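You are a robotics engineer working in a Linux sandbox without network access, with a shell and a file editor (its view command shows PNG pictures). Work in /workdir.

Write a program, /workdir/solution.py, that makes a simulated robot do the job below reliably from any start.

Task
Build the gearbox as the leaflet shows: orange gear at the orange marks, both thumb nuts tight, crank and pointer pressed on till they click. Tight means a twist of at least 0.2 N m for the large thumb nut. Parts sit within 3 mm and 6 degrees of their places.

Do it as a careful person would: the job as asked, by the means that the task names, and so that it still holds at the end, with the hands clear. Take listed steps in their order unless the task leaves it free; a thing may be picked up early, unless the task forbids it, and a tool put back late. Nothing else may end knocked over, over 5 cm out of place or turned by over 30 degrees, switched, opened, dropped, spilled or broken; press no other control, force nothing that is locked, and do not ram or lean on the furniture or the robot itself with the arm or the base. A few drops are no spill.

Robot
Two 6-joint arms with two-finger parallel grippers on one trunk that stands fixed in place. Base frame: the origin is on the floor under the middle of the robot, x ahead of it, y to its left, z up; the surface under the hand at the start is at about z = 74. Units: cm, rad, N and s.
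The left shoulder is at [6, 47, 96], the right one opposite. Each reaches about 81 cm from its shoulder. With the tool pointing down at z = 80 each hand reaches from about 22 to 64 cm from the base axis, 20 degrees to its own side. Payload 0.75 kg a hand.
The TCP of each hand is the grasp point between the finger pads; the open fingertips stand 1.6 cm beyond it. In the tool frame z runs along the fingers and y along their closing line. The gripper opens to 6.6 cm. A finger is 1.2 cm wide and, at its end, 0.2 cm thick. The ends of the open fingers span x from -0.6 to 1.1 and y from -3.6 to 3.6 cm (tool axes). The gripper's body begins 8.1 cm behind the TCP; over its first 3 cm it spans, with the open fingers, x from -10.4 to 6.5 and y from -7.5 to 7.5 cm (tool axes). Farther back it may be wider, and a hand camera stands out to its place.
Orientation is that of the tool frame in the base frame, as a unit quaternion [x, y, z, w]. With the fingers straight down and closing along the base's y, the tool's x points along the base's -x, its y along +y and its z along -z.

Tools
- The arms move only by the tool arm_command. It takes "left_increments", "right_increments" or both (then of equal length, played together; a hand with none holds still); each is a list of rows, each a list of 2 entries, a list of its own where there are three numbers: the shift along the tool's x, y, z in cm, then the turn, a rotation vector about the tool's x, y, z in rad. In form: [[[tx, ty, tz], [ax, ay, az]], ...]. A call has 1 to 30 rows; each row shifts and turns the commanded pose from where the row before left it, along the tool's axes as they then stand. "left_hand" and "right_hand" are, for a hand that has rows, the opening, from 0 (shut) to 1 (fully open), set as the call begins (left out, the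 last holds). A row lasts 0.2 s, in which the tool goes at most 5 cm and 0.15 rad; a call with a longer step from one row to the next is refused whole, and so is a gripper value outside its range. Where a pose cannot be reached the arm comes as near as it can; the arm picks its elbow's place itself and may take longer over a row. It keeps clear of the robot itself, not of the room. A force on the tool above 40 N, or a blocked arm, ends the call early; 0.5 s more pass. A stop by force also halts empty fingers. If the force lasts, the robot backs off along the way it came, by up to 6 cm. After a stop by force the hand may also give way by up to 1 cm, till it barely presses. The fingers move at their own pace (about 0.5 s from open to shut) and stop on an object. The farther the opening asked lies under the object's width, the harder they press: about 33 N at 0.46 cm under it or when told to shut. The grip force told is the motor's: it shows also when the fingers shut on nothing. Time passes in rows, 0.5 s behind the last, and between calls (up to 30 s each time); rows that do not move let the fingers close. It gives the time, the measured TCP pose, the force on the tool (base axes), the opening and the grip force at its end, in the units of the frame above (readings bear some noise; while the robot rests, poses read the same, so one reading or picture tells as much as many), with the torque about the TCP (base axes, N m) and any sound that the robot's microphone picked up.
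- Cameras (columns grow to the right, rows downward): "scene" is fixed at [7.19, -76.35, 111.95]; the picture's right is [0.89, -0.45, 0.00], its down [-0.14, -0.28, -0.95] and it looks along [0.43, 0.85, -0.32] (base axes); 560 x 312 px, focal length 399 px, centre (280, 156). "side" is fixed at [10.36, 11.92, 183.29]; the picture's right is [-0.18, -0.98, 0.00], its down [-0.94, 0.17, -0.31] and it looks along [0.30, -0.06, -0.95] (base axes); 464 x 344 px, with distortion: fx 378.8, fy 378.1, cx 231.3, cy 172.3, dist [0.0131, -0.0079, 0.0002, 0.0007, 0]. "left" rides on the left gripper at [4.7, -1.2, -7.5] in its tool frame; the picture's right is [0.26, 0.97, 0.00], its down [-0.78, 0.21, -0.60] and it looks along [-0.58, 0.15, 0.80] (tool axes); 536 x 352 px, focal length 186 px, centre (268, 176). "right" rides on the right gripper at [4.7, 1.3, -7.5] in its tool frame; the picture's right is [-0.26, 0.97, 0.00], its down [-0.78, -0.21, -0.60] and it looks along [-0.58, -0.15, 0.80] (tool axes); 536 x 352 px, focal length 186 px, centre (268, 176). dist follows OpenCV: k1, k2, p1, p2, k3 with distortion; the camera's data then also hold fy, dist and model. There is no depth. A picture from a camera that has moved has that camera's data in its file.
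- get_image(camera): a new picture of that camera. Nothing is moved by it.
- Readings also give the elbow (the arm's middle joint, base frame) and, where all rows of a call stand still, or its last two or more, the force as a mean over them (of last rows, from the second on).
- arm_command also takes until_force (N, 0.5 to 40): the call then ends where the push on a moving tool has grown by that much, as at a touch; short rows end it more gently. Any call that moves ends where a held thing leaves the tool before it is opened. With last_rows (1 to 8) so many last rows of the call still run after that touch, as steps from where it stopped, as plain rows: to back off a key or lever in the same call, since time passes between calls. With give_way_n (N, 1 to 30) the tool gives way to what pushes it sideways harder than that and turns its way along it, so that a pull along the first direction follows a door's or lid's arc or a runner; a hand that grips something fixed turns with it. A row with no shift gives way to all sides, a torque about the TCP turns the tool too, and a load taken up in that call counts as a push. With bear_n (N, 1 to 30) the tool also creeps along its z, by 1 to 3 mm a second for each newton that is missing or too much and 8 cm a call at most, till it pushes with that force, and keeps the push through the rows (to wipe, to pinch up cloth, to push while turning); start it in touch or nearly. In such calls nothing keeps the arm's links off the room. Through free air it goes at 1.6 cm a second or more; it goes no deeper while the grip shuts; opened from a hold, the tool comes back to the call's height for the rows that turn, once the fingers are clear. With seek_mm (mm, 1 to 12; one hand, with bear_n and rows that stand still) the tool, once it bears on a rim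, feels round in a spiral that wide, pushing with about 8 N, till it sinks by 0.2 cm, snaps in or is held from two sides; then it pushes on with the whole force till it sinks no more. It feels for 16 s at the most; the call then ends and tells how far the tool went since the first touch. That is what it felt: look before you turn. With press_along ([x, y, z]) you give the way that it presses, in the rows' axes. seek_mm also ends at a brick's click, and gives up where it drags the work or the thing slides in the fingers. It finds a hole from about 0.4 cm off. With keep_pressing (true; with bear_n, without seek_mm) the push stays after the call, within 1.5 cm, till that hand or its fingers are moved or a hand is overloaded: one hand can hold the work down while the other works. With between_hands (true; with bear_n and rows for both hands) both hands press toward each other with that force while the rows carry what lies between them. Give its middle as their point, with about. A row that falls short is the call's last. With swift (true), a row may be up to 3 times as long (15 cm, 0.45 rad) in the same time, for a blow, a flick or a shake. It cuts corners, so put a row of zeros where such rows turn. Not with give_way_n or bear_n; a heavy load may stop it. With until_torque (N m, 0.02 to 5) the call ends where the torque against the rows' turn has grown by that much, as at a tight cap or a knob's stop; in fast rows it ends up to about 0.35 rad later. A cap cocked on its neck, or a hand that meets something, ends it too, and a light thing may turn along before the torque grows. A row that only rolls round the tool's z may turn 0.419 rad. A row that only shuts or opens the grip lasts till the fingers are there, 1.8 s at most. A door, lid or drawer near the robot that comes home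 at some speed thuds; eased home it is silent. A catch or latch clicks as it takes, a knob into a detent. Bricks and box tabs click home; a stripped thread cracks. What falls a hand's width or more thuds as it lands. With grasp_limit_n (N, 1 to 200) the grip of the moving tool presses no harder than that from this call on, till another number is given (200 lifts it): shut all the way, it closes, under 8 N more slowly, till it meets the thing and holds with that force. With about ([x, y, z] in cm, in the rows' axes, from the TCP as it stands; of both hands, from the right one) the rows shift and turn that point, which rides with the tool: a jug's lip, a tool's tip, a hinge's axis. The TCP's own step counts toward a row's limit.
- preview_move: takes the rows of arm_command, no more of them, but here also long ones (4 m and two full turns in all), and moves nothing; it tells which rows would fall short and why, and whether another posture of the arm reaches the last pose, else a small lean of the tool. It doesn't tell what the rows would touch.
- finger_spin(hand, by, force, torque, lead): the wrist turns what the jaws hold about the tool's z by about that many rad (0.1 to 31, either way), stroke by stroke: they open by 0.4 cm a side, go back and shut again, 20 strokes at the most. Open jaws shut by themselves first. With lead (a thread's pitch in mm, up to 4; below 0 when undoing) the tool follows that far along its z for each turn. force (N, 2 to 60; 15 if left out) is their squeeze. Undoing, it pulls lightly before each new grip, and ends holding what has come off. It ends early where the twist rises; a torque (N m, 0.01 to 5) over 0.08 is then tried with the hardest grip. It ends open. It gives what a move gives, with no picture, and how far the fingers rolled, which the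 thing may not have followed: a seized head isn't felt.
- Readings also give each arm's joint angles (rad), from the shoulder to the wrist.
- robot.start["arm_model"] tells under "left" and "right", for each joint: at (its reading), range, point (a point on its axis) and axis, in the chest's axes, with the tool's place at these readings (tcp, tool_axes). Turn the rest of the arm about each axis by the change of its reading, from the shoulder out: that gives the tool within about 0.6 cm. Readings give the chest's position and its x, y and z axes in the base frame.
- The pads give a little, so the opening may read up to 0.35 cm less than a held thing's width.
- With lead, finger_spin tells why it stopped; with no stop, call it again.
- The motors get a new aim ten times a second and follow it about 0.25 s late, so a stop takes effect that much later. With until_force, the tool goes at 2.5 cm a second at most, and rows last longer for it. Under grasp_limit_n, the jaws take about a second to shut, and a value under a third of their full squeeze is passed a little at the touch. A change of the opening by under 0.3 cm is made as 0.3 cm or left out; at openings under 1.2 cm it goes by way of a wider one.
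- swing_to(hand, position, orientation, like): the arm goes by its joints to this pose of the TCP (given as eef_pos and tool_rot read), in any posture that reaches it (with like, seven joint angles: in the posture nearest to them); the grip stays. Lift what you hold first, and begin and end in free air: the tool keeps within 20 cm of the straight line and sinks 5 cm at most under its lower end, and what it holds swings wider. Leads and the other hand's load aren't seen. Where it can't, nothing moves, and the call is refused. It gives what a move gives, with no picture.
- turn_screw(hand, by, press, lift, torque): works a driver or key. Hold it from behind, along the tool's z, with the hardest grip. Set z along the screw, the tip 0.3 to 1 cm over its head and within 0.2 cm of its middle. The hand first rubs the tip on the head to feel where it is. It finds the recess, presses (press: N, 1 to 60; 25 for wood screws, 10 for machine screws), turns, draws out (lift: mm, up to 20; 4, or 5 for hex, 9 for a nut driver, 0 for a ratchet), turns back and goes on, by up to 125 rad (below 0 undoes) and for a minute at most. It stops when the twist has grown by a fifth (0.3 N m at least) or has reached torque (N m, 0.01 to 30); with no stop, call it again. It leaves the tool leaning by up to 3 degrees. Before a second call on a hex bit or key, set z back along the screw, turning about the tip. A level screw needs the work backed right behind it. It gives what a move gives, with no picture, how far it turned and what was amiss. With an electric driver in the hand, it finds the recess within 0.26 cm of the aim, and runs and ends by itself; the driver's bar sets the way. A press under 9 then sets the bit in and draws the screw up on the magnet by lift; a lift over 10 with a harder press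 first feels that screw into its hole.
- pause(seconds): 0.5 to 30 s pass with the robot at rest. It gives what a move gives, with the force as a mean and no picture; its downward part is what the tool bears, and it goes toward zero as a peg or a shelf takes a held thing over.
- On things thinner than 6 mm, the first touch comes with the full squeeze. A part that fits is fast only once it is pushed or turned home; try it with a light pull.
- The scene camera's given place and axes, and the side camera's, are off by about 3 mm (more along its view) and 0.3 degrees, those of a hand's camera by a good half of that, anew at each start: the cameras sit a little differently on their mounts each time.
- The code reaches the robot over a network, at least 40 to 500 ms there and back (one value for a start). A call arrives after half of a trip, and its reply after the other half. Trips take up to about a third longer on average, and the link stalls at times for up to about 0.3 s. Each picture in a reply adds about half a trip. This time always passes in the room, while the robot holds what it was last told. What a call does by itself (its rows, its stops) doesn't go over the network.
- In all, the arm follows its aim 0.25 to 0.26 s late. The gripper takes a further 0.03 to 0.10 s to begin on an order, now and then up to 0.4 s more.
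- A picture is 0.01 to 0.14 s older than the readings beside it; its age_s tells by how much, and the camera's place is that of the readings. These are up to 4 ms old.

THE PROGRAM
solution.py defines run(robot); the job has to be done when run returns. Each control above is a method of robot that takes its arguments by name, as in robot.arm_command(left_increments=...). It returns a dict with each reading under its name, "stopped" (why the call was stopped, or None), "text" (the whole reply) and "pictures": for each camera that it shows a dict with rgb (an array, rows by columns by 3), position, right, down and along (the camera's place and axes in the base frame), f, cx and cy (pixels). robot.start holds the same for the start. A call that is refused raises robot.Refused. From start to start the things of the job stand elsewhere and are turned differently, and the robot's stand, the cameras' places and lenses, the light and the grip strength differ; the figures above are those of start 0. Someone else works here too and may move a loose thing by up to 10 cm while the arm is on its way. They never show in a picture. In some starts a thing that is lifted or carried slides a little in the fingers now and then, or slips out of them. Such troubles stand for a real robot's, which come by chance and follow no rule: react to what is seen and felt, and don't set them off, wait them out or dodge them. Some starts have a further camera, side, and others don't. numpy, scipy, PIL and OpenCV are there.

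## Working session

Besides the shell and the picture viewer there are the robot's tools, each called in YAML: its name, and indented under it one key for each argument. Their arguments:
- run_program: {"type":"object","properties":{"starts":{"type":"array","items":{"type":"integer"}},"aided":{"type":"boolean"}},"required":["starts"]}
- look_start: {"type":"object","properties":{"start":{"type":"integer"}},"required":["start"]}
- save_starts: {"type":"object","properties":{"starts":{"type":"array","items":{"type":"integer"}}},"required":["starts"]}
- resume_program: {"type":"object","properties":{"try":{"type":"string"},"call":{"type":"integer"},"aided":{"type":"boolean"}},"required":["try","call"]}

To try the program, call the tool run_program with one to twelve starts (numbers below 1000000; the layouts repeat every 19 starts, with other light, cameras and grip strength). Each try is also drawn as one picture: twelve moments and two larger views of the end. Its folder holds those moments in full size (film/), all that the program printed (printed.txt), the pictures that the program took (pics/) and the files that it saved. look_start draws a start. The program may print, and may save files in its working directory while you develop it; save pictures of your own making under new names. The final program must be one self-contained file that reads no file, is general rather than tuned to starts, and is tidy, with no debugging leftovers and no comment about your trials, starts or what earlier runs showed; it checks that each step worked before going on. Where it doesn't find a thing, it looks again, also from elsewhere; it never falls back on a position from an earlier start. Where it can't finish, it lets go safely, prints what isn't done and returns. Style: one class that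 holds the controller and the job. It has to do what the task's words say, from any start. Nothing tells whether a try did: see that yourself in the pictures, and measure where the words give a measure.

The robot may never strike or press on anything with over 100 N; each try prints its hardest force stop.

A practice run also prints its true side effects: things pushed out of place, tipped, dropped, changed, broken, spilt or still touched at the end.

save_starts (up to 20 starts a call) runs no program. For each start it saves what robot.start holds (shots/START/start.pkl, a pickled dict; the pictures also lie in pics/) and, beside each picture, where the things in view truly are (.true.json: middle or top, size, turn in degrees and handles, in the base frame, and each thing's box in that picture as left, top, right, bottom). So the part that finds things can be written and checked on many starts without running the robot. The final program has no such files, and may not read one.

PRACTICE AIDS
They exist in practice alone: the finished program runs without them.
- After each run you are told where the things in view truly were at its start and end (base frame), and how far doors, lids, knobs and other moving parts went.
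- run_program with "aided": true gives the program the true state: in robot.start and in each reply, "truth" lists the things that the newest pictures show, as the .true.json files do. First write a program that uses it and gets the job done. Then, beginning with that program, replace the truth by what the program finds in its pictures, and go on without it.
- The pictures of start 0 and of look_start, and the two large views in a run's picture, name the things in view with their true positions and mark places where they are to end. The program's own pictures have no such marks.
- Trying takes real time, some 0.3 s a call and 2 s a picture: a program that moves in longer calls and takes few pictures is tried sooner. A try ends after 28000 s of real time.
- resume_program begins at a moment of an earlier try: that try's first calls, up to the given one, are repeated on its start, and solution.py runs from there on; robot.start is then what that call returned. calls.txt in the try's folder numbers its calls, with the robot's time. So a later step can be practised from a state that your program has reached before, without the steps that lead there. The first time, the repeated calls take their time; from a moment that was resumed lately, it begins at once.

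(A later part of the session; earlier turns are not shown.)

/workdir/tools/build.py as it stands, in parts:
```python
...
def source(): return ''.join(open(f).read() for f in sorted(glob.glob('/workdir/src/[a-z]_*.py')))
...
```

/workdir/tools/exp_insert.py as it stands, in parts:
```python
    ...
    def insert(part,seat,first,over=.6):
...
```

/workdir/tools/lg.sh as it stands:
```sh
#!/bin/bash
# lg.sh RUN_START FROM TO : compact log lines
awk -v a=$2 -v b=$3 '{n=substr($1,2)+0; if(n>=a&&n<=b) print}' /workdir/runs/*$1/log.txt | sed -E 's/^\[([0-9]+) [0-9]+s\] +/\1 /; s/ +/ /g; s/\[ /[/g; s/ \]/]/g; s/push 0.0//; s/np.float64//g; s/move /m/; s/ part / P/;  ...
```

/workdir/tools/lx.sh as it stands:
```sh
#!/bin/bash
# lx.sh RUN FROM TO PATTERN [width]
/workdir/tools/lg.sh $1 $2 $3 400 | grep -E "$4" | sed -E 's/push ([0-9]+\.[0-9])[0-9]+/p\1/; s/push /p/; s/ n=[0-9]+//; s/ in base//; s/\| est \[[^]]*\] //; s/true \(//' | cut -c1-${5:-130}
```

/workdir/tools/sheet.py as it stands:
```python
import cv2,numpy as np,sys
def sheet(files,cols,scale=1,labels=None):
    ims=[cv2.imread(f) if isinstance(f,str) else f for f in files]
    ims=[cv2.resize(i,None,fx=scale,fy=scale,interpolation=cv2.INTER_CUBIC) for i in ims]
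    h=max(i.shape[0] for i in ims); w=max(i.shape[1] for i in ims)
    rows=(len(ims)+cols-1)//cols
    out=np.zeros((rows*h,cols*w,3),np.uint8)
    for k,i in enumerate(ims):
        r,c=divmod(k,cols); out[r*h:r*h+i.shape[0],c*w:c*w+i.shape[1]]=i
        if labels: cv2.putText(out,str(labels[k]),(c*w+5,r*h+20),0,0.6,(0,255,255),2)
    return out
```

```bash
cd /workdir; for n in 172 173 174 176 177 178 179 182 183; do echo "--- $n"; tools/lx.sh 050_start$n 140 9999 "DROP|INSPECT.*\(|Unfinished: " 125 | tail -14; done
```

```text
--- 172
354 DROP yellow gear 0.8 -0.1 8.2
372 INSPECT RAISED yellow gear [45.3 12.5 76.1] -> [([48.5, -1.6, 78.5], 124, (0.7))]
633 DROP bearing -6.5 0.3 11.3
648 INSPECT RAISED bearing [45.4 12.4 82.1] -> [([45.9, 13.9, 82.5], 1, (0.97))]
801 DROP bearing 4.1 -2.4 11.8
1158 DROP thumb nut -8.9 -1.0 12.5
1209 INSPECT thumb nut [27.7 7.2 74.9] -> [([27.8, 6.9, 74.4], 1, (1.0))]
1319 INSPECT thumb nut [28.6 25.7 74.9] -> [([28.7, 25.6, 74.2], 0, (1.0))]
1597 DROP pointer 3.5 1.7 12.7
1607 INSPECT RAISED pointer [45.3 12.6 82.1] -> [([48.0, 4.1, 82.7], 0, (1.0))]
1684 INSPECT crank [27.5 12.9 75.1] -> [([27.4, 12.8, 74.9], 98, (0.98))]
1698 DROP crank -7.5 2.4 12.8
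--- 173
565 INSPECT bridge [39.6 -1.2 75.6] -> [([39.9, -1.3, 74.7], 0, (0.91))]
632 DROP bearing -4.2 -1.4 12.8
648 INSPECT RAISED bearing [48.4 6.2 82.1] -> [([47.3, 4.3, 82.6], 1, (0.97))]
797 DROP bearing 4.7 2.1 12.8
1201 DROP thumb nut -7.9 -1.9 11.9
1256 INSPECT thumb nut [37.4 7.3 74.9] -> [([37.5, 7.1, 74.3], 1, (1.0))]
1517 DROP pointer 6.9 0.5 11.1
1537 INSPECT RAISED pointer [48 6.2 82.1] -> [([50.1, -7.8, 82.6], 90, (0.94))]
1578 INSPECT RAISED pointer [48 6.1 82.1] -> [([50.1, -7.7, 82.6], 89, (0.94))]
1636 INSPECT RAISED pointer [48 6.1 82.1] -> [([49.2, -6.8, 82.9], 0, (0.74))]
1731 INSPECT RAISED pointer [48 6.1 82.1] -> [([50.3, -7.5, 82.9], 1, (1.0))]
1776 DROP crank -6.0 1.1 11.7
1832 INSPECT crank [61.5 5.5 75.2] -> [([61.8, 4.8, 74.8], 97, (0.81))]
1882 INSPECT crank [27.2 -15.5 75.2] -> [([27.1, -16.0, 75.1], 97, (0.9))]
--- 174
198 INSPECT bearing [38.9 8.9 75.1] -> [([39.0, 8.9, 74.5], 1, (1.0))]
374 INSPECT orange gear [48.6 20.1 76.9] -> [([48.6, 19.9, 76.3], 84, (0.81))]
476 DROP yellow gear 1.5 -1.9 9.2
492 INSPECT RAISED yellow gear [50.5 11 76.1] -> [([46.0, 4.5, 80.1], 1, (0.91))]
631 DROP sleeve 11.6 -2.3 12.7
--- 176
150 INSPECT crank [26.8 25.8 75.1] -> [([26.8, 25.9, 74.9], 97, (0.98))]
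430 DROP yellow gear 4.2 1.6 8.2
445 INSPECT RAISED yellow gear [46.3 6.6 76.2] -> [([47.6, -3.8, 79.9], 0, (0.89))]
802 DROP bearing 3.2 -0.7 12.3
857 INSPECT bearing [38.8 -3.2 75.1] -> [([38.6, -3.1, 74.5], 1, (1.0))]
932 DROP bearing 7.9 -1.6 11.4
1400 DROP thumb nut 8.4 -1.9 12.9
1454 INSPECT thumb nut [35.5 -10.1 74.9] -> [([35.7, -9.9, 74.3], 1, (1.0))]
1582 DROP pointer 8.8 1.0 11.7
1629 INSPECT pointer [58.8 6.8 74.8] -> [([59.0, 7.1, 74.7], 90, (1.0))]
1680 INSPECT pointer [32.1 32.1 74.8] -> [([32.2, 32.0, 74.4], 91, (1.0))]
1719 INSPECT pointer [51.8 44.1 75] -> [([52.0, 44.0, 74.7], 0, (1.0))]
1787 DROP crank -5.8 -2.1 12.2
1853 INSPECT crank [31 9.6 75.1] -> [([30.9, 9.7, 74.8], 97, (0.9))]
--- 177
528 DROP green gear 6.2 1.6 7.0
546 INSPECT RAISED green gear [52.6 21.5 76.1] -> [([54.8, 9.4, 80.8], 1, (0.95))]
639 DROP sleeve 11.8 -0.7 12.5
659 INSPECT sleeve [52.5 3.2 76.7] -> [([52.6, 4.0, 77.4], 1, (0.93))]
713 INSPECT sleeve [52.7 0.9 75] -> [([52.5, 1.0, 75.6], 86, (0.79))]
787 DROP bridge 0.2 0.8 12.0
806 INSPECT bridge [67.1 15.2 75.6] -> [([67.9, 15.8, 74.9], 1, (0.59))]
--- 178
373 DROP green gear 7.6 -1.1 9.6
418 INSPECT green gear [36.6 -18.3 76.8] -> [([36.5, -18.5, 76.4], 118, (0.84))]
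663 DROP bearing -4.2 1.2 11.2
718 INSPECT bearing [57.4 6.8 75.1] -> [([57.9, 6.7, 74.5], 1, (1.0))]
877 DROP bearing 0.5 1.2 12.8
892 INSPECT RAISED bearing [48.3 4.9 82.1] -> [([51.7, -0.8, 82.5], 0, (1.0))]
1046 DROP thumb nut -11.8 2.2 11.8
1101 INSPECT thumb nut [51.5 18.3 74.9] -> [([51.4, 18.3, 75.0], 0, (1.0))]
1259 INSPECT thumb nut [36.7 30.7 74.9] -> [([37.0, 30.5, 74.5], 0, (1.0))]
1528 DROP pointer 5.8 1.1 12.2
1583 INSPECT pointer [59.1 0 74.8] -> [([59.3, 0.0, 74.7], 90, (0.95))]
1605 DROP crank -6.9 2.1 12.0
1661 INSPECT crank [58.3 7.1 75.2] -> [([58.8, 6.2, 74.8], 98, (0.82))]
1704 INSPECT crank [37.4 20.3 75.2] -> [([37.1, 19.9, 74.9], 97, (0.87))]
--- 179
357 INSPECT green gear [64.1 -9.6 77.1] -> [([64.0, -9.6, 77.0], 55, (0.94))]
550 DROP bearing -3.3 -0.3 11.0
566 INSPECT RAISED bearing [49.2 4.6 82.1] -> [([49.0, 2.4, 82.6], 0, (1.0))]
690 DROP bearing 0.9 1.9 11.8
745 INSPECT bearing [62.3 -1.2 75.1] -> [([62.6, -1.1, 74.5], 1, (1.0))]
965 DROP thumb nut 10.8 -0.9 12.9
1065 INSPECT thumb nut [26.6 -16.7 74.9] -> [([26.7, -16.5, 74.4], 0, (1.0))]
1225 DROP pointer 6.6 -2.5 12.6
1325 INSPECT pointer [27.2 -8.1 75] -> [([27.5, -8.0, 74.5], 90, (0.97))]
1367 INSPECT pointer [36.9 -40.2 75] -> [([37.3, -40.0, 74.4], 89, (1.0))]
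1407 INSPECT pointer [37.4 -21.8 75] -> [([37.4, -21.8, 74.7], 1, (0.95))]
1476 DROP crank -3.9 -2.2 12.5
1532 INSPECT crank [40.1 -1.3 75.1] -> [([40.0, -1.3, 75.0], 96, (0.9))]
1544 INSPECT crank [36.3 4.4 75.1] -> [([36.3, 4.6, 74.7], 97, (0.81))]
--- 182
543 INSPECT green gear [59.5 -5.9 77.1] -> [([59.4, -5.6, 77.4], 56, (0.94))]
597 INSPECT sleeve [42.6 18.6 75] -> [([42.7, 18.5, 74.7], 90, (1.0))]
766 DROP bearing -3.1 -2.1 11.5
809 INSPECT bearing [48.1 16.2 75.1] -> [([48.1, 16.3, 74.5], 1, (1.0))]
824 INSPECT bearing [49.4 21.7 75.1] -> [([49.5, 21.8, 74.5], 1, (1.0))]
1086 INSPECT bearing [36.7 -4.2 75.1] -> [([36.7, -4.0, 74.5], 1, (1.0))]
1103 DROP bearing 6.4 -1.2 12.3
1154 INSPECT bearing [40.7 4.5 75.1] -> [([40.5, 4.2, 74.5], 1, (1.0))]
1228 DROP thumb nut -8.6 1.7 12.9
1278 INSPECT thumb nut [72.3 15.2 74.9] -> [([72.3, 15.2, 74.6], 1, (1.0))]
1455 DROP pointer 6.0 0.6 12.2
1506 INSPECT pointer [72.5 7 74.8] -> [([72.4, 7.8, 74.8], 179, (0.98))]
1527 DROP crank -4.8 1.9 11.9
1578 INSPECT crank [68.5 6.2 75.2] -> [([68.6, 6.1, 74.9], 96, (0.95))]
--- 183
158 INSPECT pointer [32.7 38.2 75] -> [([32.7, 38.3, 74.5], 1, (0.95))]
473 DROP green gear 3.5 1.4 10.5
509 INSPECT green gear [65.9 5.3 76.8] -> [([65.7, 4.9, 77.0], 55, (0.84))]
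```

```bash
cd /workdir; tools/lx.sh 050_start181 330 1400 "DROP|INSPECT.*\(|PRINT|DONE|RETRY|BASEMOVED" 150 | head -48; echo; tools/lx.sh 050_start172 1690 9999 "DROP|INSPECT|CAND" 130 | head -24; cd tools; python - <<'E'
import cv2,glob
from sheet import sheet
ims=[];T=[]
for n in (172,173,174,177,178,179,181,182,183):
    F=sorted(glob.glob(f'/workdir/runs/050_start{n}/film/*'))
    if n==172: print([f.split('/')[-1] for f in F])
E
```

```text
335 DONE 3 in 54 calls sup 1.0 bearing [6.07 0.03 1.73] axis [-0.004 -0.009] | [45.3, 8.4, 76.1], 1, [75.7, 76.6])
365 DONE 4 in 30 calls sup 0.89 orange gear [-5.94 -0 1.32] axis [0.002 0] | [43.7, 20.2, 79.7], 1, [75.0, 84.4])
399 DONE 5 in 34 calls sup 0.88 blue gear [-1.95 0.02 1.22] axis [0.003 -0.016] | [44.2, 16.3, 79.0], 0, [75.1, 82.9])
455 DONE 6 in 56 calls sup 0.81 yellow gear [2.07 0.01 1.26] axis [0.001 -0.015] | [44.7, 12.3, 78.9], 0, [75.1, 82.8])
468 DROP green gear 6.6 1.9 9.3
470 PRINT Setback: the green gear slipped out of the fingers; trying again.
478 RETRY green gear lost True stayed False
490 INSPECT RAISED green gear [45.1 8.6 76.1] -> [([47.0, 8.3, 80.7], 1, (0.88))]
520 DONE 7 in 65 calls sup 0.81 green gear [6.06 -0.01 1.23] axis [-0.002 0.003] | [45.3, 8.4, 79.8], 1, [75.1, 84.5])
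549 DONE 8 in 29 calls sup None sleeve [-10.2 -0 2.15] axis [-0 0] | [43.0, 24.4, 78.6], 0, [76.1, 81.1])
579 DONE 9 in 30 calls sup None sleeve [10.2 -0 2.15] axis [-0 0] | [45.8, 4.2, 78.6], 0, [76.1, 81.1])
615 DROP bridge -1.4 0.4 12.1
617 PRINT Setback: the bridge slipped out of the fingers; trying again.
626 RETRY bridge lost True stayed False
634 INSPECT bridge [57.9 18.5 75.6] -> [([58.3, 18.9, 75.4], 2, (0.65))]
672 PRINT The bridge does not sit right; trying again.
680 RETRY bridge lost False stayed True
680 DONE 10 in 101 calls sup 0.64 bridge [0.07 -0.06 7.17] axis [-0 -0.004] | [44.5, 14.3, 81.6], 180, [81.1, 82.1])
711 PRINT Setback: the bearing is not where it was; trying again.
722 INSPECT bearing [35.3 4.2 75.1] -> [([35.5, 4.4, 74.4], 1, (1.0))]
889 PRINT The bearing does not sit right; trying again.
893 RETRY bearing lost False stayed True
1020 PRINT The bearing does not sit right; trying again.
1024 RETRY bearing lost False stayed True
1162 PRINT The bearing does not sit right; trying again.
1166 RETRY bearing lost False stayed True
1298 PRINT The bearing does not sit right; trying again.
1302 RETRY bearing lost False stayed True

1698 DROP crank -7.5 2.4 12.8
1710 INSPECT RAISED crank [45.2 12.6 82.1] -> []
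1718 INSPECT RAISED crank [47.1 0.7 82.1] -> []
1726 INSPECT RAISED crank [45.2 12.6 76.2] -> []
1734 INSPECT RAISED crank [47 0.8 76.1] -> []
1738 CAND crank []
1738 CAND bearing []
1746 CAND crank [([51, 13], 0.13), ([55, 14], 0.07)]
1754 INSPECT crank [50.9 13 75.2] -> []
1762 INSPECT crank [54.8 13.9 75.1] -> []
1762 CAND bearing []
1799 CAND crank [([81, -58], 0.22), ([52, 14], 0.18), ([55, 13], 0.14), ([50, 10], 0.11), ([61, -55], 0.1), ([74, -58], 0.09)]
1807 INSPECT crank [80.6 -57.6 75.1] -> []
1816 INSPECT crank [52 14.1 76.1] -> []
1824 INSPECT crank [54.8 13.5 75.1] -> []
1832 INSPECT crank [50.4 10.1 76.1] -> []
1832 CAND bearing []
1840 INSPECT RAISED crank [45.2 12.6 82.1] -> []
1848 INSPECT RAISED crank [47 0.8 82.1] -> []
1856 INSPECT RAISED crank [45.1 12.6 76.2] -> []
1864 INSPECT RAISED crank [47 0.8 76.1] -> []
1901 CAND crank [([55, 13], 0.31), ([50, 12], 0.19), ([21, 56], 0.18), ([79, -58], 0.15), ([83, -60], 0.07)]
1910 INSPECT crank [54.7 13.5 75.1] -> []
1918 INSPECT crank [50.3 11.9 75.1] -> []
['00_0s.png', '01_82s.png', '02_259s.png', '03_514s.png', '04_865s.png', '05_1257s.png', '06_1694s.png', '07_2457s.png', '08_2870s.png', '09_3270s.png', '10_3842s.png', '11_4266s.png']
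```

```bash
cd /workdir/tools; cat ends.py; python ends.py 050 172 173 174 177 178 179 181 182 183
```

```text
import sys,glob,os,re,cv2,numpy as np
run=sys.argv[1]; tiles=[]
for d in sorted(glob.glob(f'/workdir/runs/{run}_start*')):
    if len(sys.argv)>2 and d.split('start')[1] not in sys.argv[2:]: continue
    P=sorted(glob.glob(d+'/pics/*.png'),key=lambda f:int(os.path.basename(f).split('_')[0]))
    P=[p for p in P if 'left' in p or 'right' in p]
    a=cv2.imread(P[-1])[:240,110:430]
    f=cv2.imread(sorted(glob.glob(d+'/film/*'))[-1])
    hsv=cv2.cvtColor(f,cv2.COLOR_BGR2HSV)
    f=cv2.resize(f[165:285,270:480],(315,240*315//420),interpolation=cv2.INTER_CUBIC)
    f=cv2.copyMakeBorder(f,0,240-f.shape[0],0,5,cv2.BORDER_CONSTANT)
    t=np.hstack([a,f]); cv2.putText(t,d.split('start')[1],(325,230),0,.8,(0,255,255),2); tiles.append(t)
while len(tiles)%2: tiles.append(0*tiles[0])
cv2.imwrite('/workdir/view/a.png',np.vstack([np.hstack(tiles[i:i+2]) for i in range(0,len(tiles),2)]))
```

View /workdir/view/a.png

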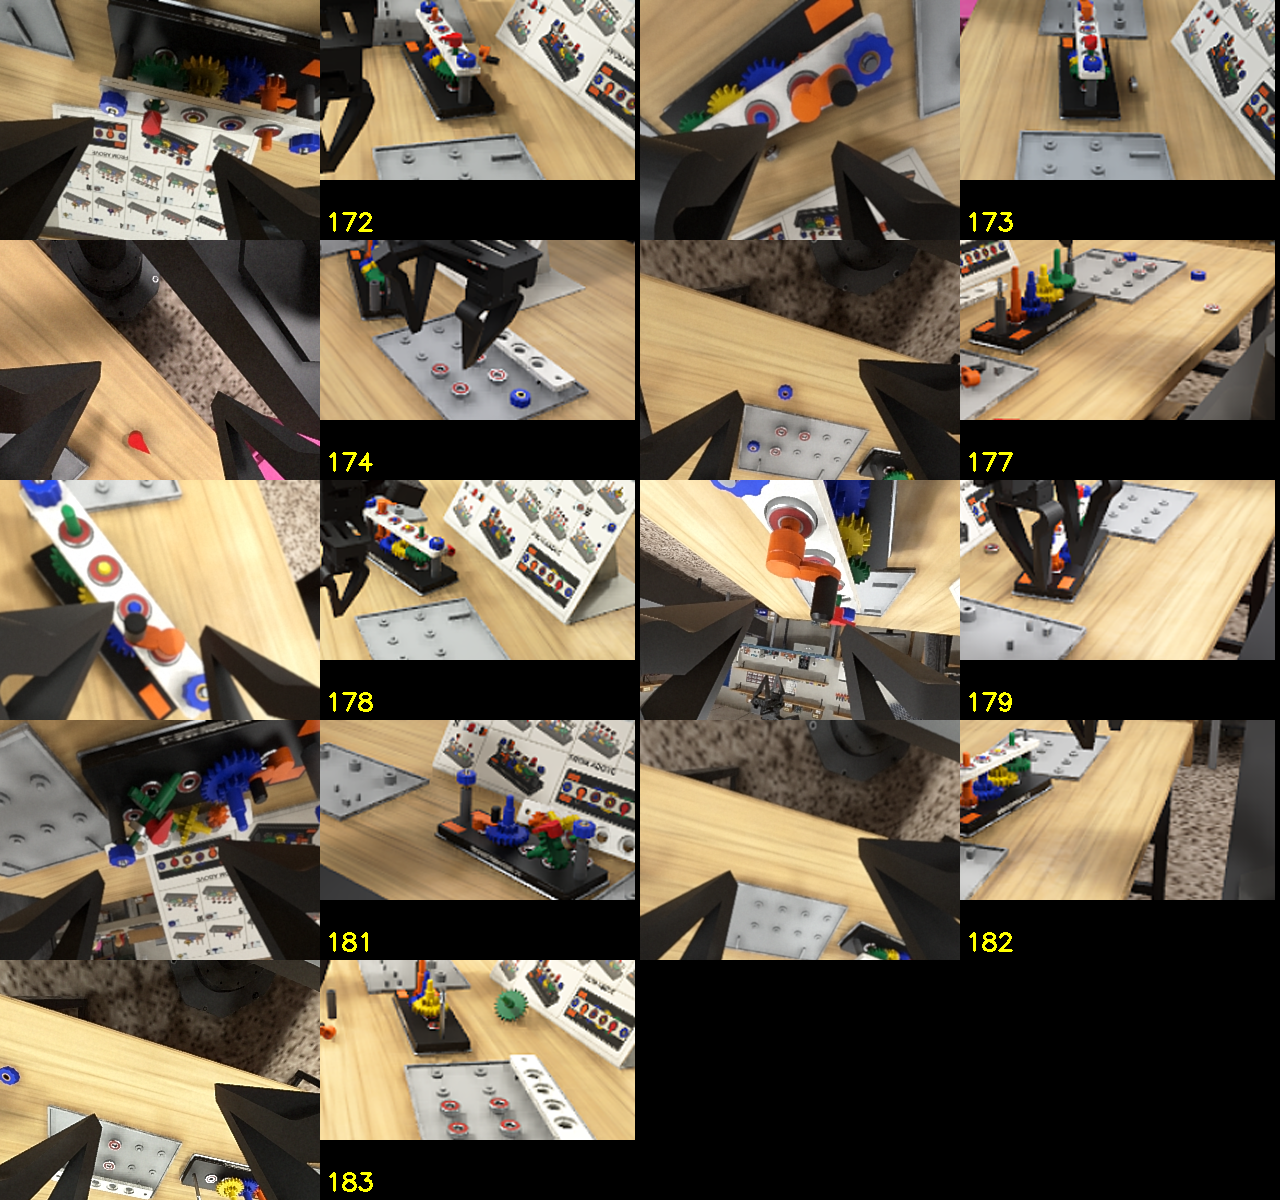

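```bash
cd /workdir; ls; wc -l src/*.py; ls finals; diff <(python -c "import sys;sys.path.insert(0,'/workdir/tools');from build import source;print(source(),end='')") finals/v1.py | head -200
```

```text
finals
pics
runs
shots
solution.py
src
src_bak_1400
src_bak_1900
src_bak_2015
src_bak_2330
start0
tools
view
   410 src/a_geo.py
   135 src/b_shapes.py
   366 src/c_core.py
   149 src/d_motion.py
   381 src/e_find.py
   209 src/f_plan.py
   263 src/g_hand.py
   410 src/h_job.py
  2323 total
v1.py
417c417
< DECK, BRIDGE_TOP = 2.15, 8.13
---
> DECK = 2.15
810,816c810,812
<     def correct(self, view, things, farthest=24, least=.4, start=0.):
<         """Fits the things' outlines to the picture, from a first step of the filter on.
< 
<         Each thing's support tells how much of its outline was found; with less than the least its fit doesn't count.
<         """
<         others, total, samples, gain = self.in_view(view), np.zeros(len(self.cov)) + start, {}, None
<         self.change(total)
---
>     def correct(self, view, things, farthest=24):
>         """Fits the things' outlines to the picture; each thing's support tells how much of its outline was found."""
>         others, total, samples, gain = self.in_view(view), np.zeros(len(self.cov)), {}, None
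830c826
<                     if stage < 3 or thing.support > least:
---
>                     if stage < 3 or thing.support > .4:
884,892d879
<     def likeliest_step(self, view, thing):
<         """Of many steps that the filter allows, the one that brings a thing's outline nearest to the picture's edges."""
<         samples, pose = self.visible_outline(view, thing, [thing]), self.pose_of(thing)
<         steps = np.random.default_rng(0).multivariate_normal(np.zeros(len(self.cov)), self.cov, 800, check_valid='ignore')
<         steps *= np.linspace(0, 2, len(steps))[:, None] ** .5
<         twists = steps @ (self.jacobian(thing) - self.jacobian(view.hand.camera)).T
<         return steps[np.argmax([outline_match(view, samples, inverse(view.camera) @ frame(twist[:3], turn(twist[3:])) @ pose, 10)
<                                 for twist in twists])]
< 
894,897c881
<         """Corrects the filter by a new picture.
< 
<         The base is sought widely while the arm's errors are little known, and so are it and the bridge where they fit badly.
<         """
---
>         """Corrects the filter by a new picture; the base and the bridge are sought farther off where they fit badly."""
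902,904d885
<         if np.trace(self.cov[hand.at, hand.at][:6, :6]) > .023 ** 2:
<             self.correct(view, self.in_view(view, 32.), 12, .72, self.likeliest_step(view, self.base))
<             return view
1073c1054
<         for part in sorted(self.in_view(view, 70.), key=lambda part: 0 if part.seat is None else part.seat[2, 3]):
---
>         for part in self.in_view(view, 70.):
1091,1092c1072
<         backdrops = [None] + ['dark'] * (kind.colour != 'dark') + ['white'] * bool(kind.level > TABLE + 2 * DECK)
<         view.usable = (view.free > 0) & ~grown(~np.isin(known, [COLOURS.index(colour) for colour in backdrops]), 3)
---
>         view.usable = (view.free > 0) & ~grown((known > 0) & ((known != COLOURS.index('dark')) | (kind.colour == 'dark')), 3)
1259,1261c1239,1240
<         self.pin(part, view.hand.camera, pose, [.3, .3, 2.5, .25, .25, .1], aligning(UP, unit(ray)))
<         view.camera = self.pose_of(view.hand.camera)
<         self.correct(view, [part], 12, .4, self.likeliest_step(view, part))
---
>         self.pin(part, view.hand.camera, pose, [.15, .15, 1., .1, .1, .05], aligning(UP, ray / np.linalg.norm(ray)))
>         self.correct(view, [part], 5)
1358c1337
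<     def inspect(self, kind, place, shift=0., raised=False):
---
>     def inspect(self, kind, place, shift=0.):
1363c1342
<             if len(views) > 1 and (self.adopt(views, kind, place, raised) or raised and not self.missing(kind)):
---
>             if len(views) > 1 and self.adopt(views, kind, place):
1366,1374c1345,1349
<     def adopt(self, views, kind, place, raised):
<         """Takes over the parts of a kind that the pictures agree on. True if one of them is near the place.
< 
<         They are sought on the table or, if raised, on the gearbox at the place's level.
<         """
<         sought = Record(**{**vars(kind), 'level': place[2]}) if raised else kind
<         found = [one for one in self.standing(views, sought, .35) if one.value > .65 and one.views > 1]
<         found = found or [one for one in self.recognise(views, sought, .4) if one.value > .55 and one.views > 1]
<         found, there = [one for one in found if not raised or self.over_base(one.centre, .5)], False
---
>     def adopt(self, views, kind, place):
>         """Takes over the parts of a kind that the pictures agree on. True if one of them is near the place."""
>         found = [one for one in self.standing(views, kind, .35) if one.value > .65 and one.views > 1]
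>         found = found or [one for one in self.recognise(views, kind, .4) if one.value > .55 and one.views > 1]
>         there = False
1406,1414d1380
<     def over_base(self, place, margin):
<         return depth_in(self.base.shape.bulk[0], apply(inverse(self.pose_of(self.base)), [place]) * [1, 1, 0] + UP)[0] < margin
< 
<     def search_gearbox(self, kind, shift=0.):
<         """Looks for a coloured part that may have fallen on the bridge or on the deck."""
<         for height, along in product([BRIDGE_TOP] * (self.bridge.seat is not None) + [DECK], (-6, 6)):
<             if self.missing(kind) and kind.colour not in ('dark', 'white'):
<                 self.inspect(kind, apply(self.pose_of(self.base), [along, 0, height]), shift, raised=True)
< 
1418,1419d1383
<             if part.last is not None and self.over_base(part.last, 2.):
<                 self.search_gearbox(part.shape)
1878c1842
<         """Sets the held part down on the bare table: at one of the targets, else as it rests best, else as it is held."""
---
>         """Sets the held part down on the bare table, at one of the targets if that can be done."""
1887d1850
<             put = put or aim(self.free_places(hand.held, [leaning(heading, .1) @ hand.held.pose[:3, :3] for heading in ROUND[::3]]))
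2197d2159
<                     self.search_gearbox(parts[0].shape, shift)
2244,2245c2206
<             part = hand.held
<             if part:
---
>             if hand.held:
2247d2207
<                 self.expect(hand, part)
2275c2235
<         return ([step(self.bearings, x, DECK - .5, self.fit_lower_bearing, self.seat_bearing, .2) for x in POCKETS]
---
>         return ([step(self.bearings, x, 1.65, self.fit_lower_bearing, self.seat_bearing, .2) for x in POCKETS]
2278,2280c2238,2240
<                 + [step([self.bridge], 0, BRIDGE_TOP - 1, self.fit_bridge)]
<                 + [step(self.bearings, x, BRIDGE_TOP - .5, self.fit_upper_bearing, self.drive_bearing) for x in POCKETS]
<                 + [step(self.nuts, x, BRIDGE_TOP, self.fit_nut, self.tighten) for x in STUDS]
---
>                 + [step([self.bridge], 0, 7.13, self.fit_bridge)]
>                 + [step(self.bearings, x, 7.63, self.fit_upper_bearing, self.drive_bearing) for x in POCKETS]
>                 + [step(self.nuts, x, 8.13, self.fit_nut, self.tighten) for x in STUDS]
```

```bash
cd /workdir; cat src/h_job.py
```

```text
    # ------------------------------------------------------------ the job

    def offset(self, put):
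        """How far a part is from its seat on the base: sideways, in height and in tilt."""
        pose = inverse(self.seat_of(put)) @ self.pose_of(put.part)
        return np.linalg.norm(pose[:2, 3]), pose[2, 3], tilt_of(pose)

    def sits(self, put, slack):
        """Whether a part is down on its seat, within a slack in cm; in doubt it is looked at from another side as well."""
        def near():
            aside, height, tilt = self.offset(put)
            return aside < slack + .05 and height < slack and tilt < min(.1, .03 + slack / 4)
        if not near() and self.height(put) < 1.1 and not put.part.shape.colour == 'dark':
            self.look_again(put.hand, put.part)
            self.confirm(put.part)
        return near()

    def enter(self, put, mouth, depth, tries=3, aside=lambda: np.zeros(3), **options):
        """Brings the held part from above into the mouth of a hole or onto a pin, at a height over its seat."""
        for _ in range(tries):
            self.hover(put, mouth + .35, aside=aside)
            entered = self.lower(put, mouth - depth, aside=aside(), **options)
            self.may_have_moved(.5)
            self.check_hold(put.hand)
            if entered and self.height(put) < mouth - depth / 2:
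                return True
            self.rise(put.hand, mouth + .4 - self.height(put), 2.)
        return False

    def twist_home(self, put):
        """Twists a bearing down its pocket, as long as it sinks."""
        aim, idle = self.carrying_pose(put, 0), 0
        self.move(put.hand, shifted(aim, .38 * UP), 1.5)
        for _ in range(7):
            before = self.height(put)
            self.work(put, aim, .24, .1 * (before > .42) * (1 + idle))
            idle = idle + 1 if before - self.height(put) < .025 else 0
            if self.height(put) < .04 or idle > (self.height(put) > .15):
                break
        self.may_have_moved(.5)
        self.check_hold(put.hand)

    def fit_lower_bearing(self, put):
        self.carry(put, 2.2)
        for attempt in range(3):
            if attempt:
                self.rise(put.hand, .8, 2.)
            self.hover(put, .85)
            self.twist_home(put)
            if self.height(put) < (.36 if attempt else .22):
                break
        self.let_go(put, [.05, .05, .08, .04, .04, 0])
        self.rise(put.hand, 1.5)

    def fit_gear(self, put):
        gear, across = put.part, self.pose_of(self.base)[:3, 1]
        aside = 2.2 * across * np.sign(across @ (put.hand.shoulder - self.seat_of(put)[:3, 3]))
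        self.carry(put, 3., aside)
        self.hover(put, 2.1, .25, 2, lambda: aside)
        for _ in range(2):
            if self.enter(put, 1.47, .45, wiggle=.09) and self.lower(put, .05, twist=.2, tries=5):
                break
        self.may_have_moved(.5)
        self.check_hold(put.hand)
        if self.height(put) > .9:
            raise Setback(f'the {gear.name} did not go into its bearing')
        self.let_go(put, [.04, .04, .1, .03, .03, .1], np.array([put.seat[0, 3], 0, DECK]))
        self.rise(put.hand, 2.5)

    def fit_sleeve(self, put):
        mouth = STUD_TOP - DECK
        self.carry(put, mouth + 2)
        if not self.enter(put, mouth, .7, wiggle=.09):
            raise Setback('the sleeve did not go over its stud')
        self.lower(put, .6, 1.8, wiggle=.1)
        self.lower(put, .1, wiggle=.1)
        self.may_have_moved(2.)
        if self.offset(put)[0] > .7 or self.height(put) > 2.5:
            raise Setback('the sleeve did not go down its stud')
        self.let_go(put, np.zeros(6))
        self.assume(put.part, put.seat, [.03, .03, .1, .003, .003, 0], self.base)
        self.rise(put.hand, 4.)

    def fit_bridge(self, put):
        mouth = STUD_TOP - put.seat[2, 3]
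        self.carry(put, mouth + 2.)
        if not self.enter(put, mouth, .7, wiggle=.09, twist=.015):
            raise Setback('the bridge did not go over the studs')
        self.lower(put, .05, .5, wiggle=.1, twist=.015)
        self.may_have_moved()
        for gear in self.gears:
            self.may_lean(gear.seat)
        self.check_hold(put.hand)
        self.let_go(put, [.05, .05, .15, .02, .02, .005])
        self.rise(put.hand, 4.)

    def fit_upper_bearing(self, put):
        self.start_on_shaft(put, tight=True)
        self.let_go(put, [.08, .08, .08, .03, .03, 0])
        self.rise(put.hand, 1.2)

    def may_lean(self, seat):
        """Allows for the gear under a seat having leant in its lower bearing, and returns it."""
        gear = min(self.gears, key=lambda gear: abs(gear.seat[0, 3] - seat[0, 3]))
        self.loosen(gear, [.02, .02, .02, .015, .015, .05], np.array([seat[0, 3], 0, DECK]))
        return gear

    def shows_in_bore(self, view, bearing, gear):
        """Whether a picture has the colour of a gear's shaft in a bearing's bore."""
        spots = np.c_[np.vstack([ring(.15), ring(.3)]), np.full(48, .7)]
        pixels = project(view, apply(inverse(view.camera) @ self.pose_of(bearing), spots))
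        return np.mean(pick(view.maps[gear.shape.colour], pixels[None]) > .2) > .4

    def start_on_shaft(self, put, tight):
        """Sets the held part on the tip of the shaft under its seat and slips it on, or pushes it on if it is a tight fit."""
        gear = self.may_lean(put.seat)
        tip = lambda: apply(self.pose_of(gear), [0, 0, gear.shape.points[:, 2].max()]) - self.seat_of(put)[:3, 3]
        self.carry(put, tip()[2] + 1.8)
        for _ in range(4):
            self.hover(put, tip()[2] + .3, aside=lambda: tip() * [1, 1, 0])
            mouth, aside = tip()[2], tip() * [1, 1, 0]
            if tight:
                self.move(put.hand, self.carrying_pose(put, mouth - .45, aside), 1.5)
                self.press(put, mouth - .45 if mouth > 2 else .3, 12., .1)
            else:
                self.lower(put, mouth - .6, .22, wiggle=.08, aside=aside)
            self.may_have_moved(.5)
            self.may_lean(put.seat)
            view = self.check_hold(put.hand)
            entered = self.height(put) < mouth - (.2 if not tight else .12 if self.shows_in_bore(view, put.part, gear) else .3)
            if entered and not unseen(put.part, .35):
                return
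            self.lean(put.hand, NO_PUSH)
            self.rise(put.hand, .6 + entered, 2.)
            if unseen(put.part, .35):
                break
        raise Setback(f'the {put.part.name} did not go over the shaft of the {gear.name}')

    def drive_bearing(self, put):
        """Pushes a bearing down its shaft and into its pocket, with a fingertip on either side of the shaft."""
        bearing = put.part
        for attempt in range(5):
            if self.sits(put, .12 + .03 * attempt) if attempt else self.height(put) < .1:
                return
            plan = self.plan_press(shifted(self.seat_of(put), self.height(put) * UP), .8)
            hand, across = plan.hand, np.cross(plan.like[:, 1], UP)
            high_side = across * np.clip(-4 * self.pose_of(bearing)[:3, 2] @ across, -.4, .4) * (attempt > 0)
            top = lambda: apply(self.pose_of(bearing), [0, 0, .8]) + high_side
            self.reach_over(put, plan, top(), 1.3)
            self.touch(plan, top)
            self.attach(bearing, hand, np.zeros(6))
            self.press(put, .03, 26., .12 + .04 * attempt, 12. + 3 * attempt)
            self.lean(hand, NO_PUSH)
            self.attach(bearing, self.base, [.08, .08, .15, .04, .04, 0])
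            self.may_lean(put.seat)
            self.rise(hand, .5)
            self.move(hand, shifted(self.pose_of(hand), .8 * UP), opening=3.6)
            self.expect(hand, bearing)

    def seat_bearing(self, put):
        """Presses a bearing down with both fingertips, on one side of its bore and then the other, until it sits level."""
        bearing = put.part
        for attempt in range(4):
            if self.sits(put, .13 + .03 * attempt) or self.offset(put)[0] > .25 and self.height(put) > .45:
                return
            plan = self.plan_press(self.seat_of(put), .8)
            across = np.cross(plan.like[:, 1], UP)
            top = lambda side: apply(self.pose_of(bearing), [0, 0, .8]) + .5 * side * across
            first = 1 if self.pose_of(bearing)[:3, 2] @ across < 0 else -1
            self.reach_over(put, plan, top(first), 1.4)
            for side in (first, -first):
                self.tamp(plan, lambda: top(side), [7. + 4 * attempt], .1 + .04 * attempt)
                self.loosen(bearing, [.03, .03, .1, .04, .04, 0])
            self.move(plan.hand, shifted(self.pose_of(plan.hand), .8 * UP), opening=3.6)
            self.expect(plan.hand, bearing)

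    def fit_nut(self, put):
        mouth = STUD_TOP - put.seat[2, 3]
        self.carry(put, mouth + 1.8)
        if not self.enter(put, mouth, .6, wiggle=.08):
            raise Setback('the thumb nut did not go over its stud')
        self.let_go(put, np.zeros(6))
        self.assume(put.part, shifted(put.seat, .8 * UP), [.08, .08, .25, .004, .004, 0], self.base)
        self.rise(put.hand, 2.5)

    def on_nut(self, put, plan, angle, height=.15):
        """The tool pose on a nut, so far into a stroke."""
        middle = np.r_[put.part.pose[:2, 3], put.seat[2, 3] + height - THREAD * angle]
        return self.pose_of(self.base) @ frame(middle, about_z(-plan.first - angle)) @ plan.grip.frame

    def stroke(self, put, plan, start, end, step, **options):
        """Turns the hand about a nut; on the way back it keeps higher, clear of the bridge."""
        poses = [self.on_nut(put, plan, start + share * (end - start), .15 + (end < start) * min(.4, 2 * share, 2 - 2 * share))
                 for share in np.linspace(0, 1, int(abs(end - start) / step) + 2)[1:]]
        return self.follow(plan.hand, joints_for(plan.hand.shoulder, np.array(poses), STRETCH + .6)[0], **options)

    def grip_nut(self, put, plan, afresh):
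        hand, goal = plan.hand, lambda: self.on_nut(put, plan, 0)
        if afresh or not hand.synced:
            self.travel(hand, self.on_nut(put, plan, 0, 2.5), plan.opening)
        self.may_have_moved(.5)
        self.loosen(put.part, [.02, .02, .08, 0, 0, 0])
        self.expect(hand, put.part)
        if not self.arrived(hand, goal, FINGERTIP, [.2, .2, .2]):
            self.steer(hand, goal, FINGERTIP, [.2, .2, .2], 3)
        self.shut_on(hand, put.part, plan.grip)

    def wrench(self, put, plan):
        """Turns a nut on in short steps and lets go. Returns the twist it bore: what was felt beyond an empty step's friction."""
        hand, twists = plan.hand, []
        for number in range(9):
            if number == 7:
                self.set_jaws(hand, plan.opening)
            self.stroke(put, plan, .08 * number, .08 * (number + 1), .04, push=-3 * UP * (number < 7))
            arm = (self.pose_of(hand) - self.pose_of(put.part))[:3, 3] / 100
            twists.append(hand.twist + np.cross(arm, hand.force)[2])
        return sorted(twists[:7])[-2] - np.mean(twists[7:])

    def tighten(self, put):
        """Turns a nut down stroke by stroke until it resists, then on with the hardest grip until it has borne the twist.

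        A nut that has slid down its stud and spins freely there has not taken the thread, and is taken to be upside down.
        """
        nut, borne, heights = put.part, [], []
        plan = self.plan_strokes(nut, frame(put.seat[:3, 3]))
        put.hand = hand = plan.hand
        for number in range(int(70 / plan.sweep)):
            self.grip_nut(put, plan, afresh=number == 0)
            heights.append(self.height(put))
            free = self.stroke(put, plan, 0, plan.sweep, .135, push=-1.5 * UP, until_torque=.15)
            self.set_jaws(hand, plan.opening)
            if free and number * plan.sweep > 16 and np.mean(heights[:2]) < .3:
                self.rise(hand, 3.)
                self.rearrange(nut, turn_over=True)
                raise Setback('the thumb nut did not take the thread that way up')
            if free:
                nut.pose = shifted(nut.pose, -UP * min(THREAD * plan.sweep, max(0, self.height(put))))
                self.stroke(put, plan, plan.sweep, 0, .14)
                continue
            self.grip_nut(put, plan, afresh=True)
            borne.append(self.wrench(put, plan))
            if borne[-1] > TIGHT + .03 or len(borne) > 2 and min(borne[-3:]) > TIGHT / 2:
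                self.doubts += [f'a thumb nut bore only {max(borne):.2f} N m'] * bool(max(borne) < TIGHT)
                self.rise(hand, 3.)
                self.expect(hand, nut)
                return
            self.stroke(put, plan, .72, 0, .14)
        raise Setback('the thumb nut did not get tight')

    def fit_cap(self, put):
        most = 18. if tilt_of(self.pose_of(put.hand) @ frame(rot=DOWN)) < .6 else 8.
        self.start_on_shaft(put, tight=False)
        self.press(put, -.4, most)
        self.may_have_moved(.5)
        self.check_hold(put.hand)
        self.let_go(put, [.05, .05, .08, .03, .03, .1])
        self.rise(put.hand, 2.5)

    def click_home(self, put):
        """Presses the crank or the pointer down with the shut fingers until it clicks."""
        cap = put.part
        for attempt in range(3):
            if self.clicked and self.sits(put, .24 + .03 * attempt):
                return
            plan = self.plan_press(shifted(self.seat_of(put), .4 * UP), 1.6)
            top = lambda: apply(self.pose_of(cap), [0, 0, 1.6])
            self.reach_over(put, plan, top(), 0)
            self.tamp(plan, top, [12.] if self.clicked else np.arange(10., 27 + 4 * attempt, 4), .05 * attempt)
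            self.loosen(cap, [.03, .03, .3, .03, .03, .1])
            self.move(plan.hand, shifted(self.pose_of(plan.hand), 2 * UP))
            self.set_jaws(plan.hand, 3.6)
            self.expect(plan.hand, cap)
        if not self.clicked:
            self.doubts.append(f'the {cap.name} was not heard to click')

    def pick_up(self, parts, seat):
        """Takes one of the parts so that it can be put on a seat, with stops on the table where that needs another grip."""
        for attempt in range(8):
            self.find_lost()
            for shift in (0, 1, -1):
                if all(part.pose is None or part.seat is not None for part in parts):
                    self.survey(shift)
                    self.search_gearbox(parts[0].shape, shift)
            loose = [part for part in parts if part.pose is not None and part.seat is None]
            if not loose:
                raise Unfinished(f'no {parts[0].name} was found')
            targets = lambda: np.array([self.pose_of(self.base) @ spun(seat, angle) for angle in self.spins(parts[0])])
            loose.sort(key=lambda part: np.linalg.norm((self.pose_of(part) - targets()[0])[:3, 3]))
            plans = ((part, self.plan(part, shifted_all(targets(), .2))) for part in loose)
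            part, plan = next((pair for pair in plans if pair[1]), (loose[0], None))
            if plan is None:
                self.rearrange(part) if attempt % 2 else self.search([(30, 20, .3), (30, 4, .3), (30, -4, .3), (30, -20, .3)])
                continue
            self.take(part, plan)
            put = self.aim_at(plan.hand, shifted_all(targets(), .2), self.base) if plan.final else None
            if put:
                put.seat = shifted(put.seat, -.2 * UP)
                self.takes.append(put.like)
                return put
            self.set_down(plan.hand, () if plan.final else plan.targets)
            self.expect(plan.hand, part)
        raise Setback(f'no good grip was found on the {parts[0].name}')

    def spins(self, part):
        return (0, np.pi) if part is self.bridge else np.arange(24) * np.pi / 12

    def stayed_on_seat(self, put):
        """Looks afresh whether a part that was last known over its seat is on that seat's axis, at whatever height."""
        part, place = put.part, self.seat_of(put)[:3, 3]
        last = part.last if part.pose is None else self.pose_of(part)[:3, 3]
        if last is None or np.linalg.norm((last - place)[:2]) > (3 if part.pose is None else 1.2):
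            return False
        spins, seen = ROUND if part.shape.symmetry == 1 else [0], 0
        for side in SIDES:
            part.pose = part.pose if seen else None
            view = self.view_of(put.hand, self.seat_of(put)[:3, 3], 19., *side)
            if not seen:
                self.assume(part, put.seat, [.15, .15, .2, .06, .06, .1], self.base)
                self.refit(view, part, [shifted(spun(put.seat, angle), height * UP) for angle in spins for height in np.arange(0, 3, .25)])
                self.correct(view, [part], 7)
            seen = seen + 1 if (part.support or 0) > .5 else 0
            if seen == 2:
                part.last = None
                return True
        self.lose(part)
        return False

    def free_hands(self):
        for hand in self.hands:
            part = hand.held
            if part:
                self.set_down(hand)
                self.expect(hand, part)

    def fit(self, step):
        """Puts one of the step's parts on its seat and checks that it sits there, in several attempts if need be."""
        put, self.takes = None, []
        for attempt in range(8):
            self.shunned = list(self.takes)
            try:
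                self.free_hands()
                pressable = lambda: step.finish and self.offset(put)[0] < step.catch + .05 * attempt
                if not (put and self.stayed_on_seat(put) and (pressable() or self.sits(put, step.slack))):
                    put, self.clicked = self.pick_up(step.parts, step.seat), False
                    step.insert(put)
                    self.expect(put.hand, put.part)
                if step.finish and self.offset(put)[0] < .9:
                    step.finish(put)
                if self.sits(put, step.slack):
                    put.part.seat = step.seat
                    return
                print(f'The {put.part.name} does not sit right; trying again.')
            except Setback as setback:
                print(f'Setback: {setback}; trying again.')
        raise Unfinished(f'the {step.parts[0].name} could not be fitted')

    def steps(self):
        """The steps in the leaflet's order. A part that is within its step's catch of the seat's axis is not taken off again."""
        def step(parts, along, height, insert, finish=None, catch=.8, slack=.3):
            return Record(parts=parts, seat=frame([along, 0, height]), insert=insert, finish=finish, catch=catch, slack=slack)
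        return ([step(self.bearings, x, DECK - .5, self.fit_lower_bearing, self.seat_bearing, .2) for x in POCKETS]
                + [step([gear], x, 1., self.fit_gear, slack=.4) for x, gear in zip(POCKETS, self.gears)]
                + [step(self.sleeves, x, DECK, self.fit_sleeve) for x in STUDS]
                + [step([self.bridge], 0, BRIDGE_TOP - 1, self.fit_bridge)]
                + [step(self.bearings, x, BRIDGE_TOP - .5, self.fit_upper_bearing, self.drive_bearing) for x in POCKETS]
                + [step(self.nuts, x, BRIDGE_TOP, self.fit_nut, self.tighten) for x in STUDS]
                + [step([cap], x, 9.15, self.fit_cap, self.click_home) for cap, x in ((self.pointer, 6.), (self.crank, -6.))])

    def lay_out(self):
        """Moves the small parts that the growing gearbox would bar the way to, while they can still be got at."""
        for part in [self.pointer, self.crank] + self.nuts:
            for _ in range(3):
                try:
                    self.free_hands()
                    self.find_lost()
                    if part.pose is not None and not self.handy(part, self.lying(part), self.obstacles_later(part), 5.):
                        self.rearrange(part)
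                except (Setback, Unfinished) as trouble:
                    print(f'Setback: {trouble}.')
                self.shunned = list(self.takes)

    def withdraw(self):
        """Lets go of what the hands still hold, on the table if that can be done, and takes them clear."""
        for hand in self.hands:
            try:
                if hand.held:
                    self.set_down(hand)
            except (Setback, Unfinished):
                hand.held = None
                self.set_jaws(hand, WIDEST)
        for hand in self.hands:
            self.park(hand)

    def build(self):
        left = self.steps()
        try:
            self.get_ready()
            self.lay_out()
            while left:
                self.fit(left[0])
                left.pop(0)
            print('The gearbox is built.', *(f'In doubt: {doubt}.' for doubt in self.doubts))
        except (Unfinished, self.robot.Refused) as trouble:
            print(f'Stopped: {trouble}. Still to be fitted: {", ".join(step.parts[0].name for step in left)}.')
        self.withdraw()


def run(robot):
    GearboxBuilder(robot).build()
```

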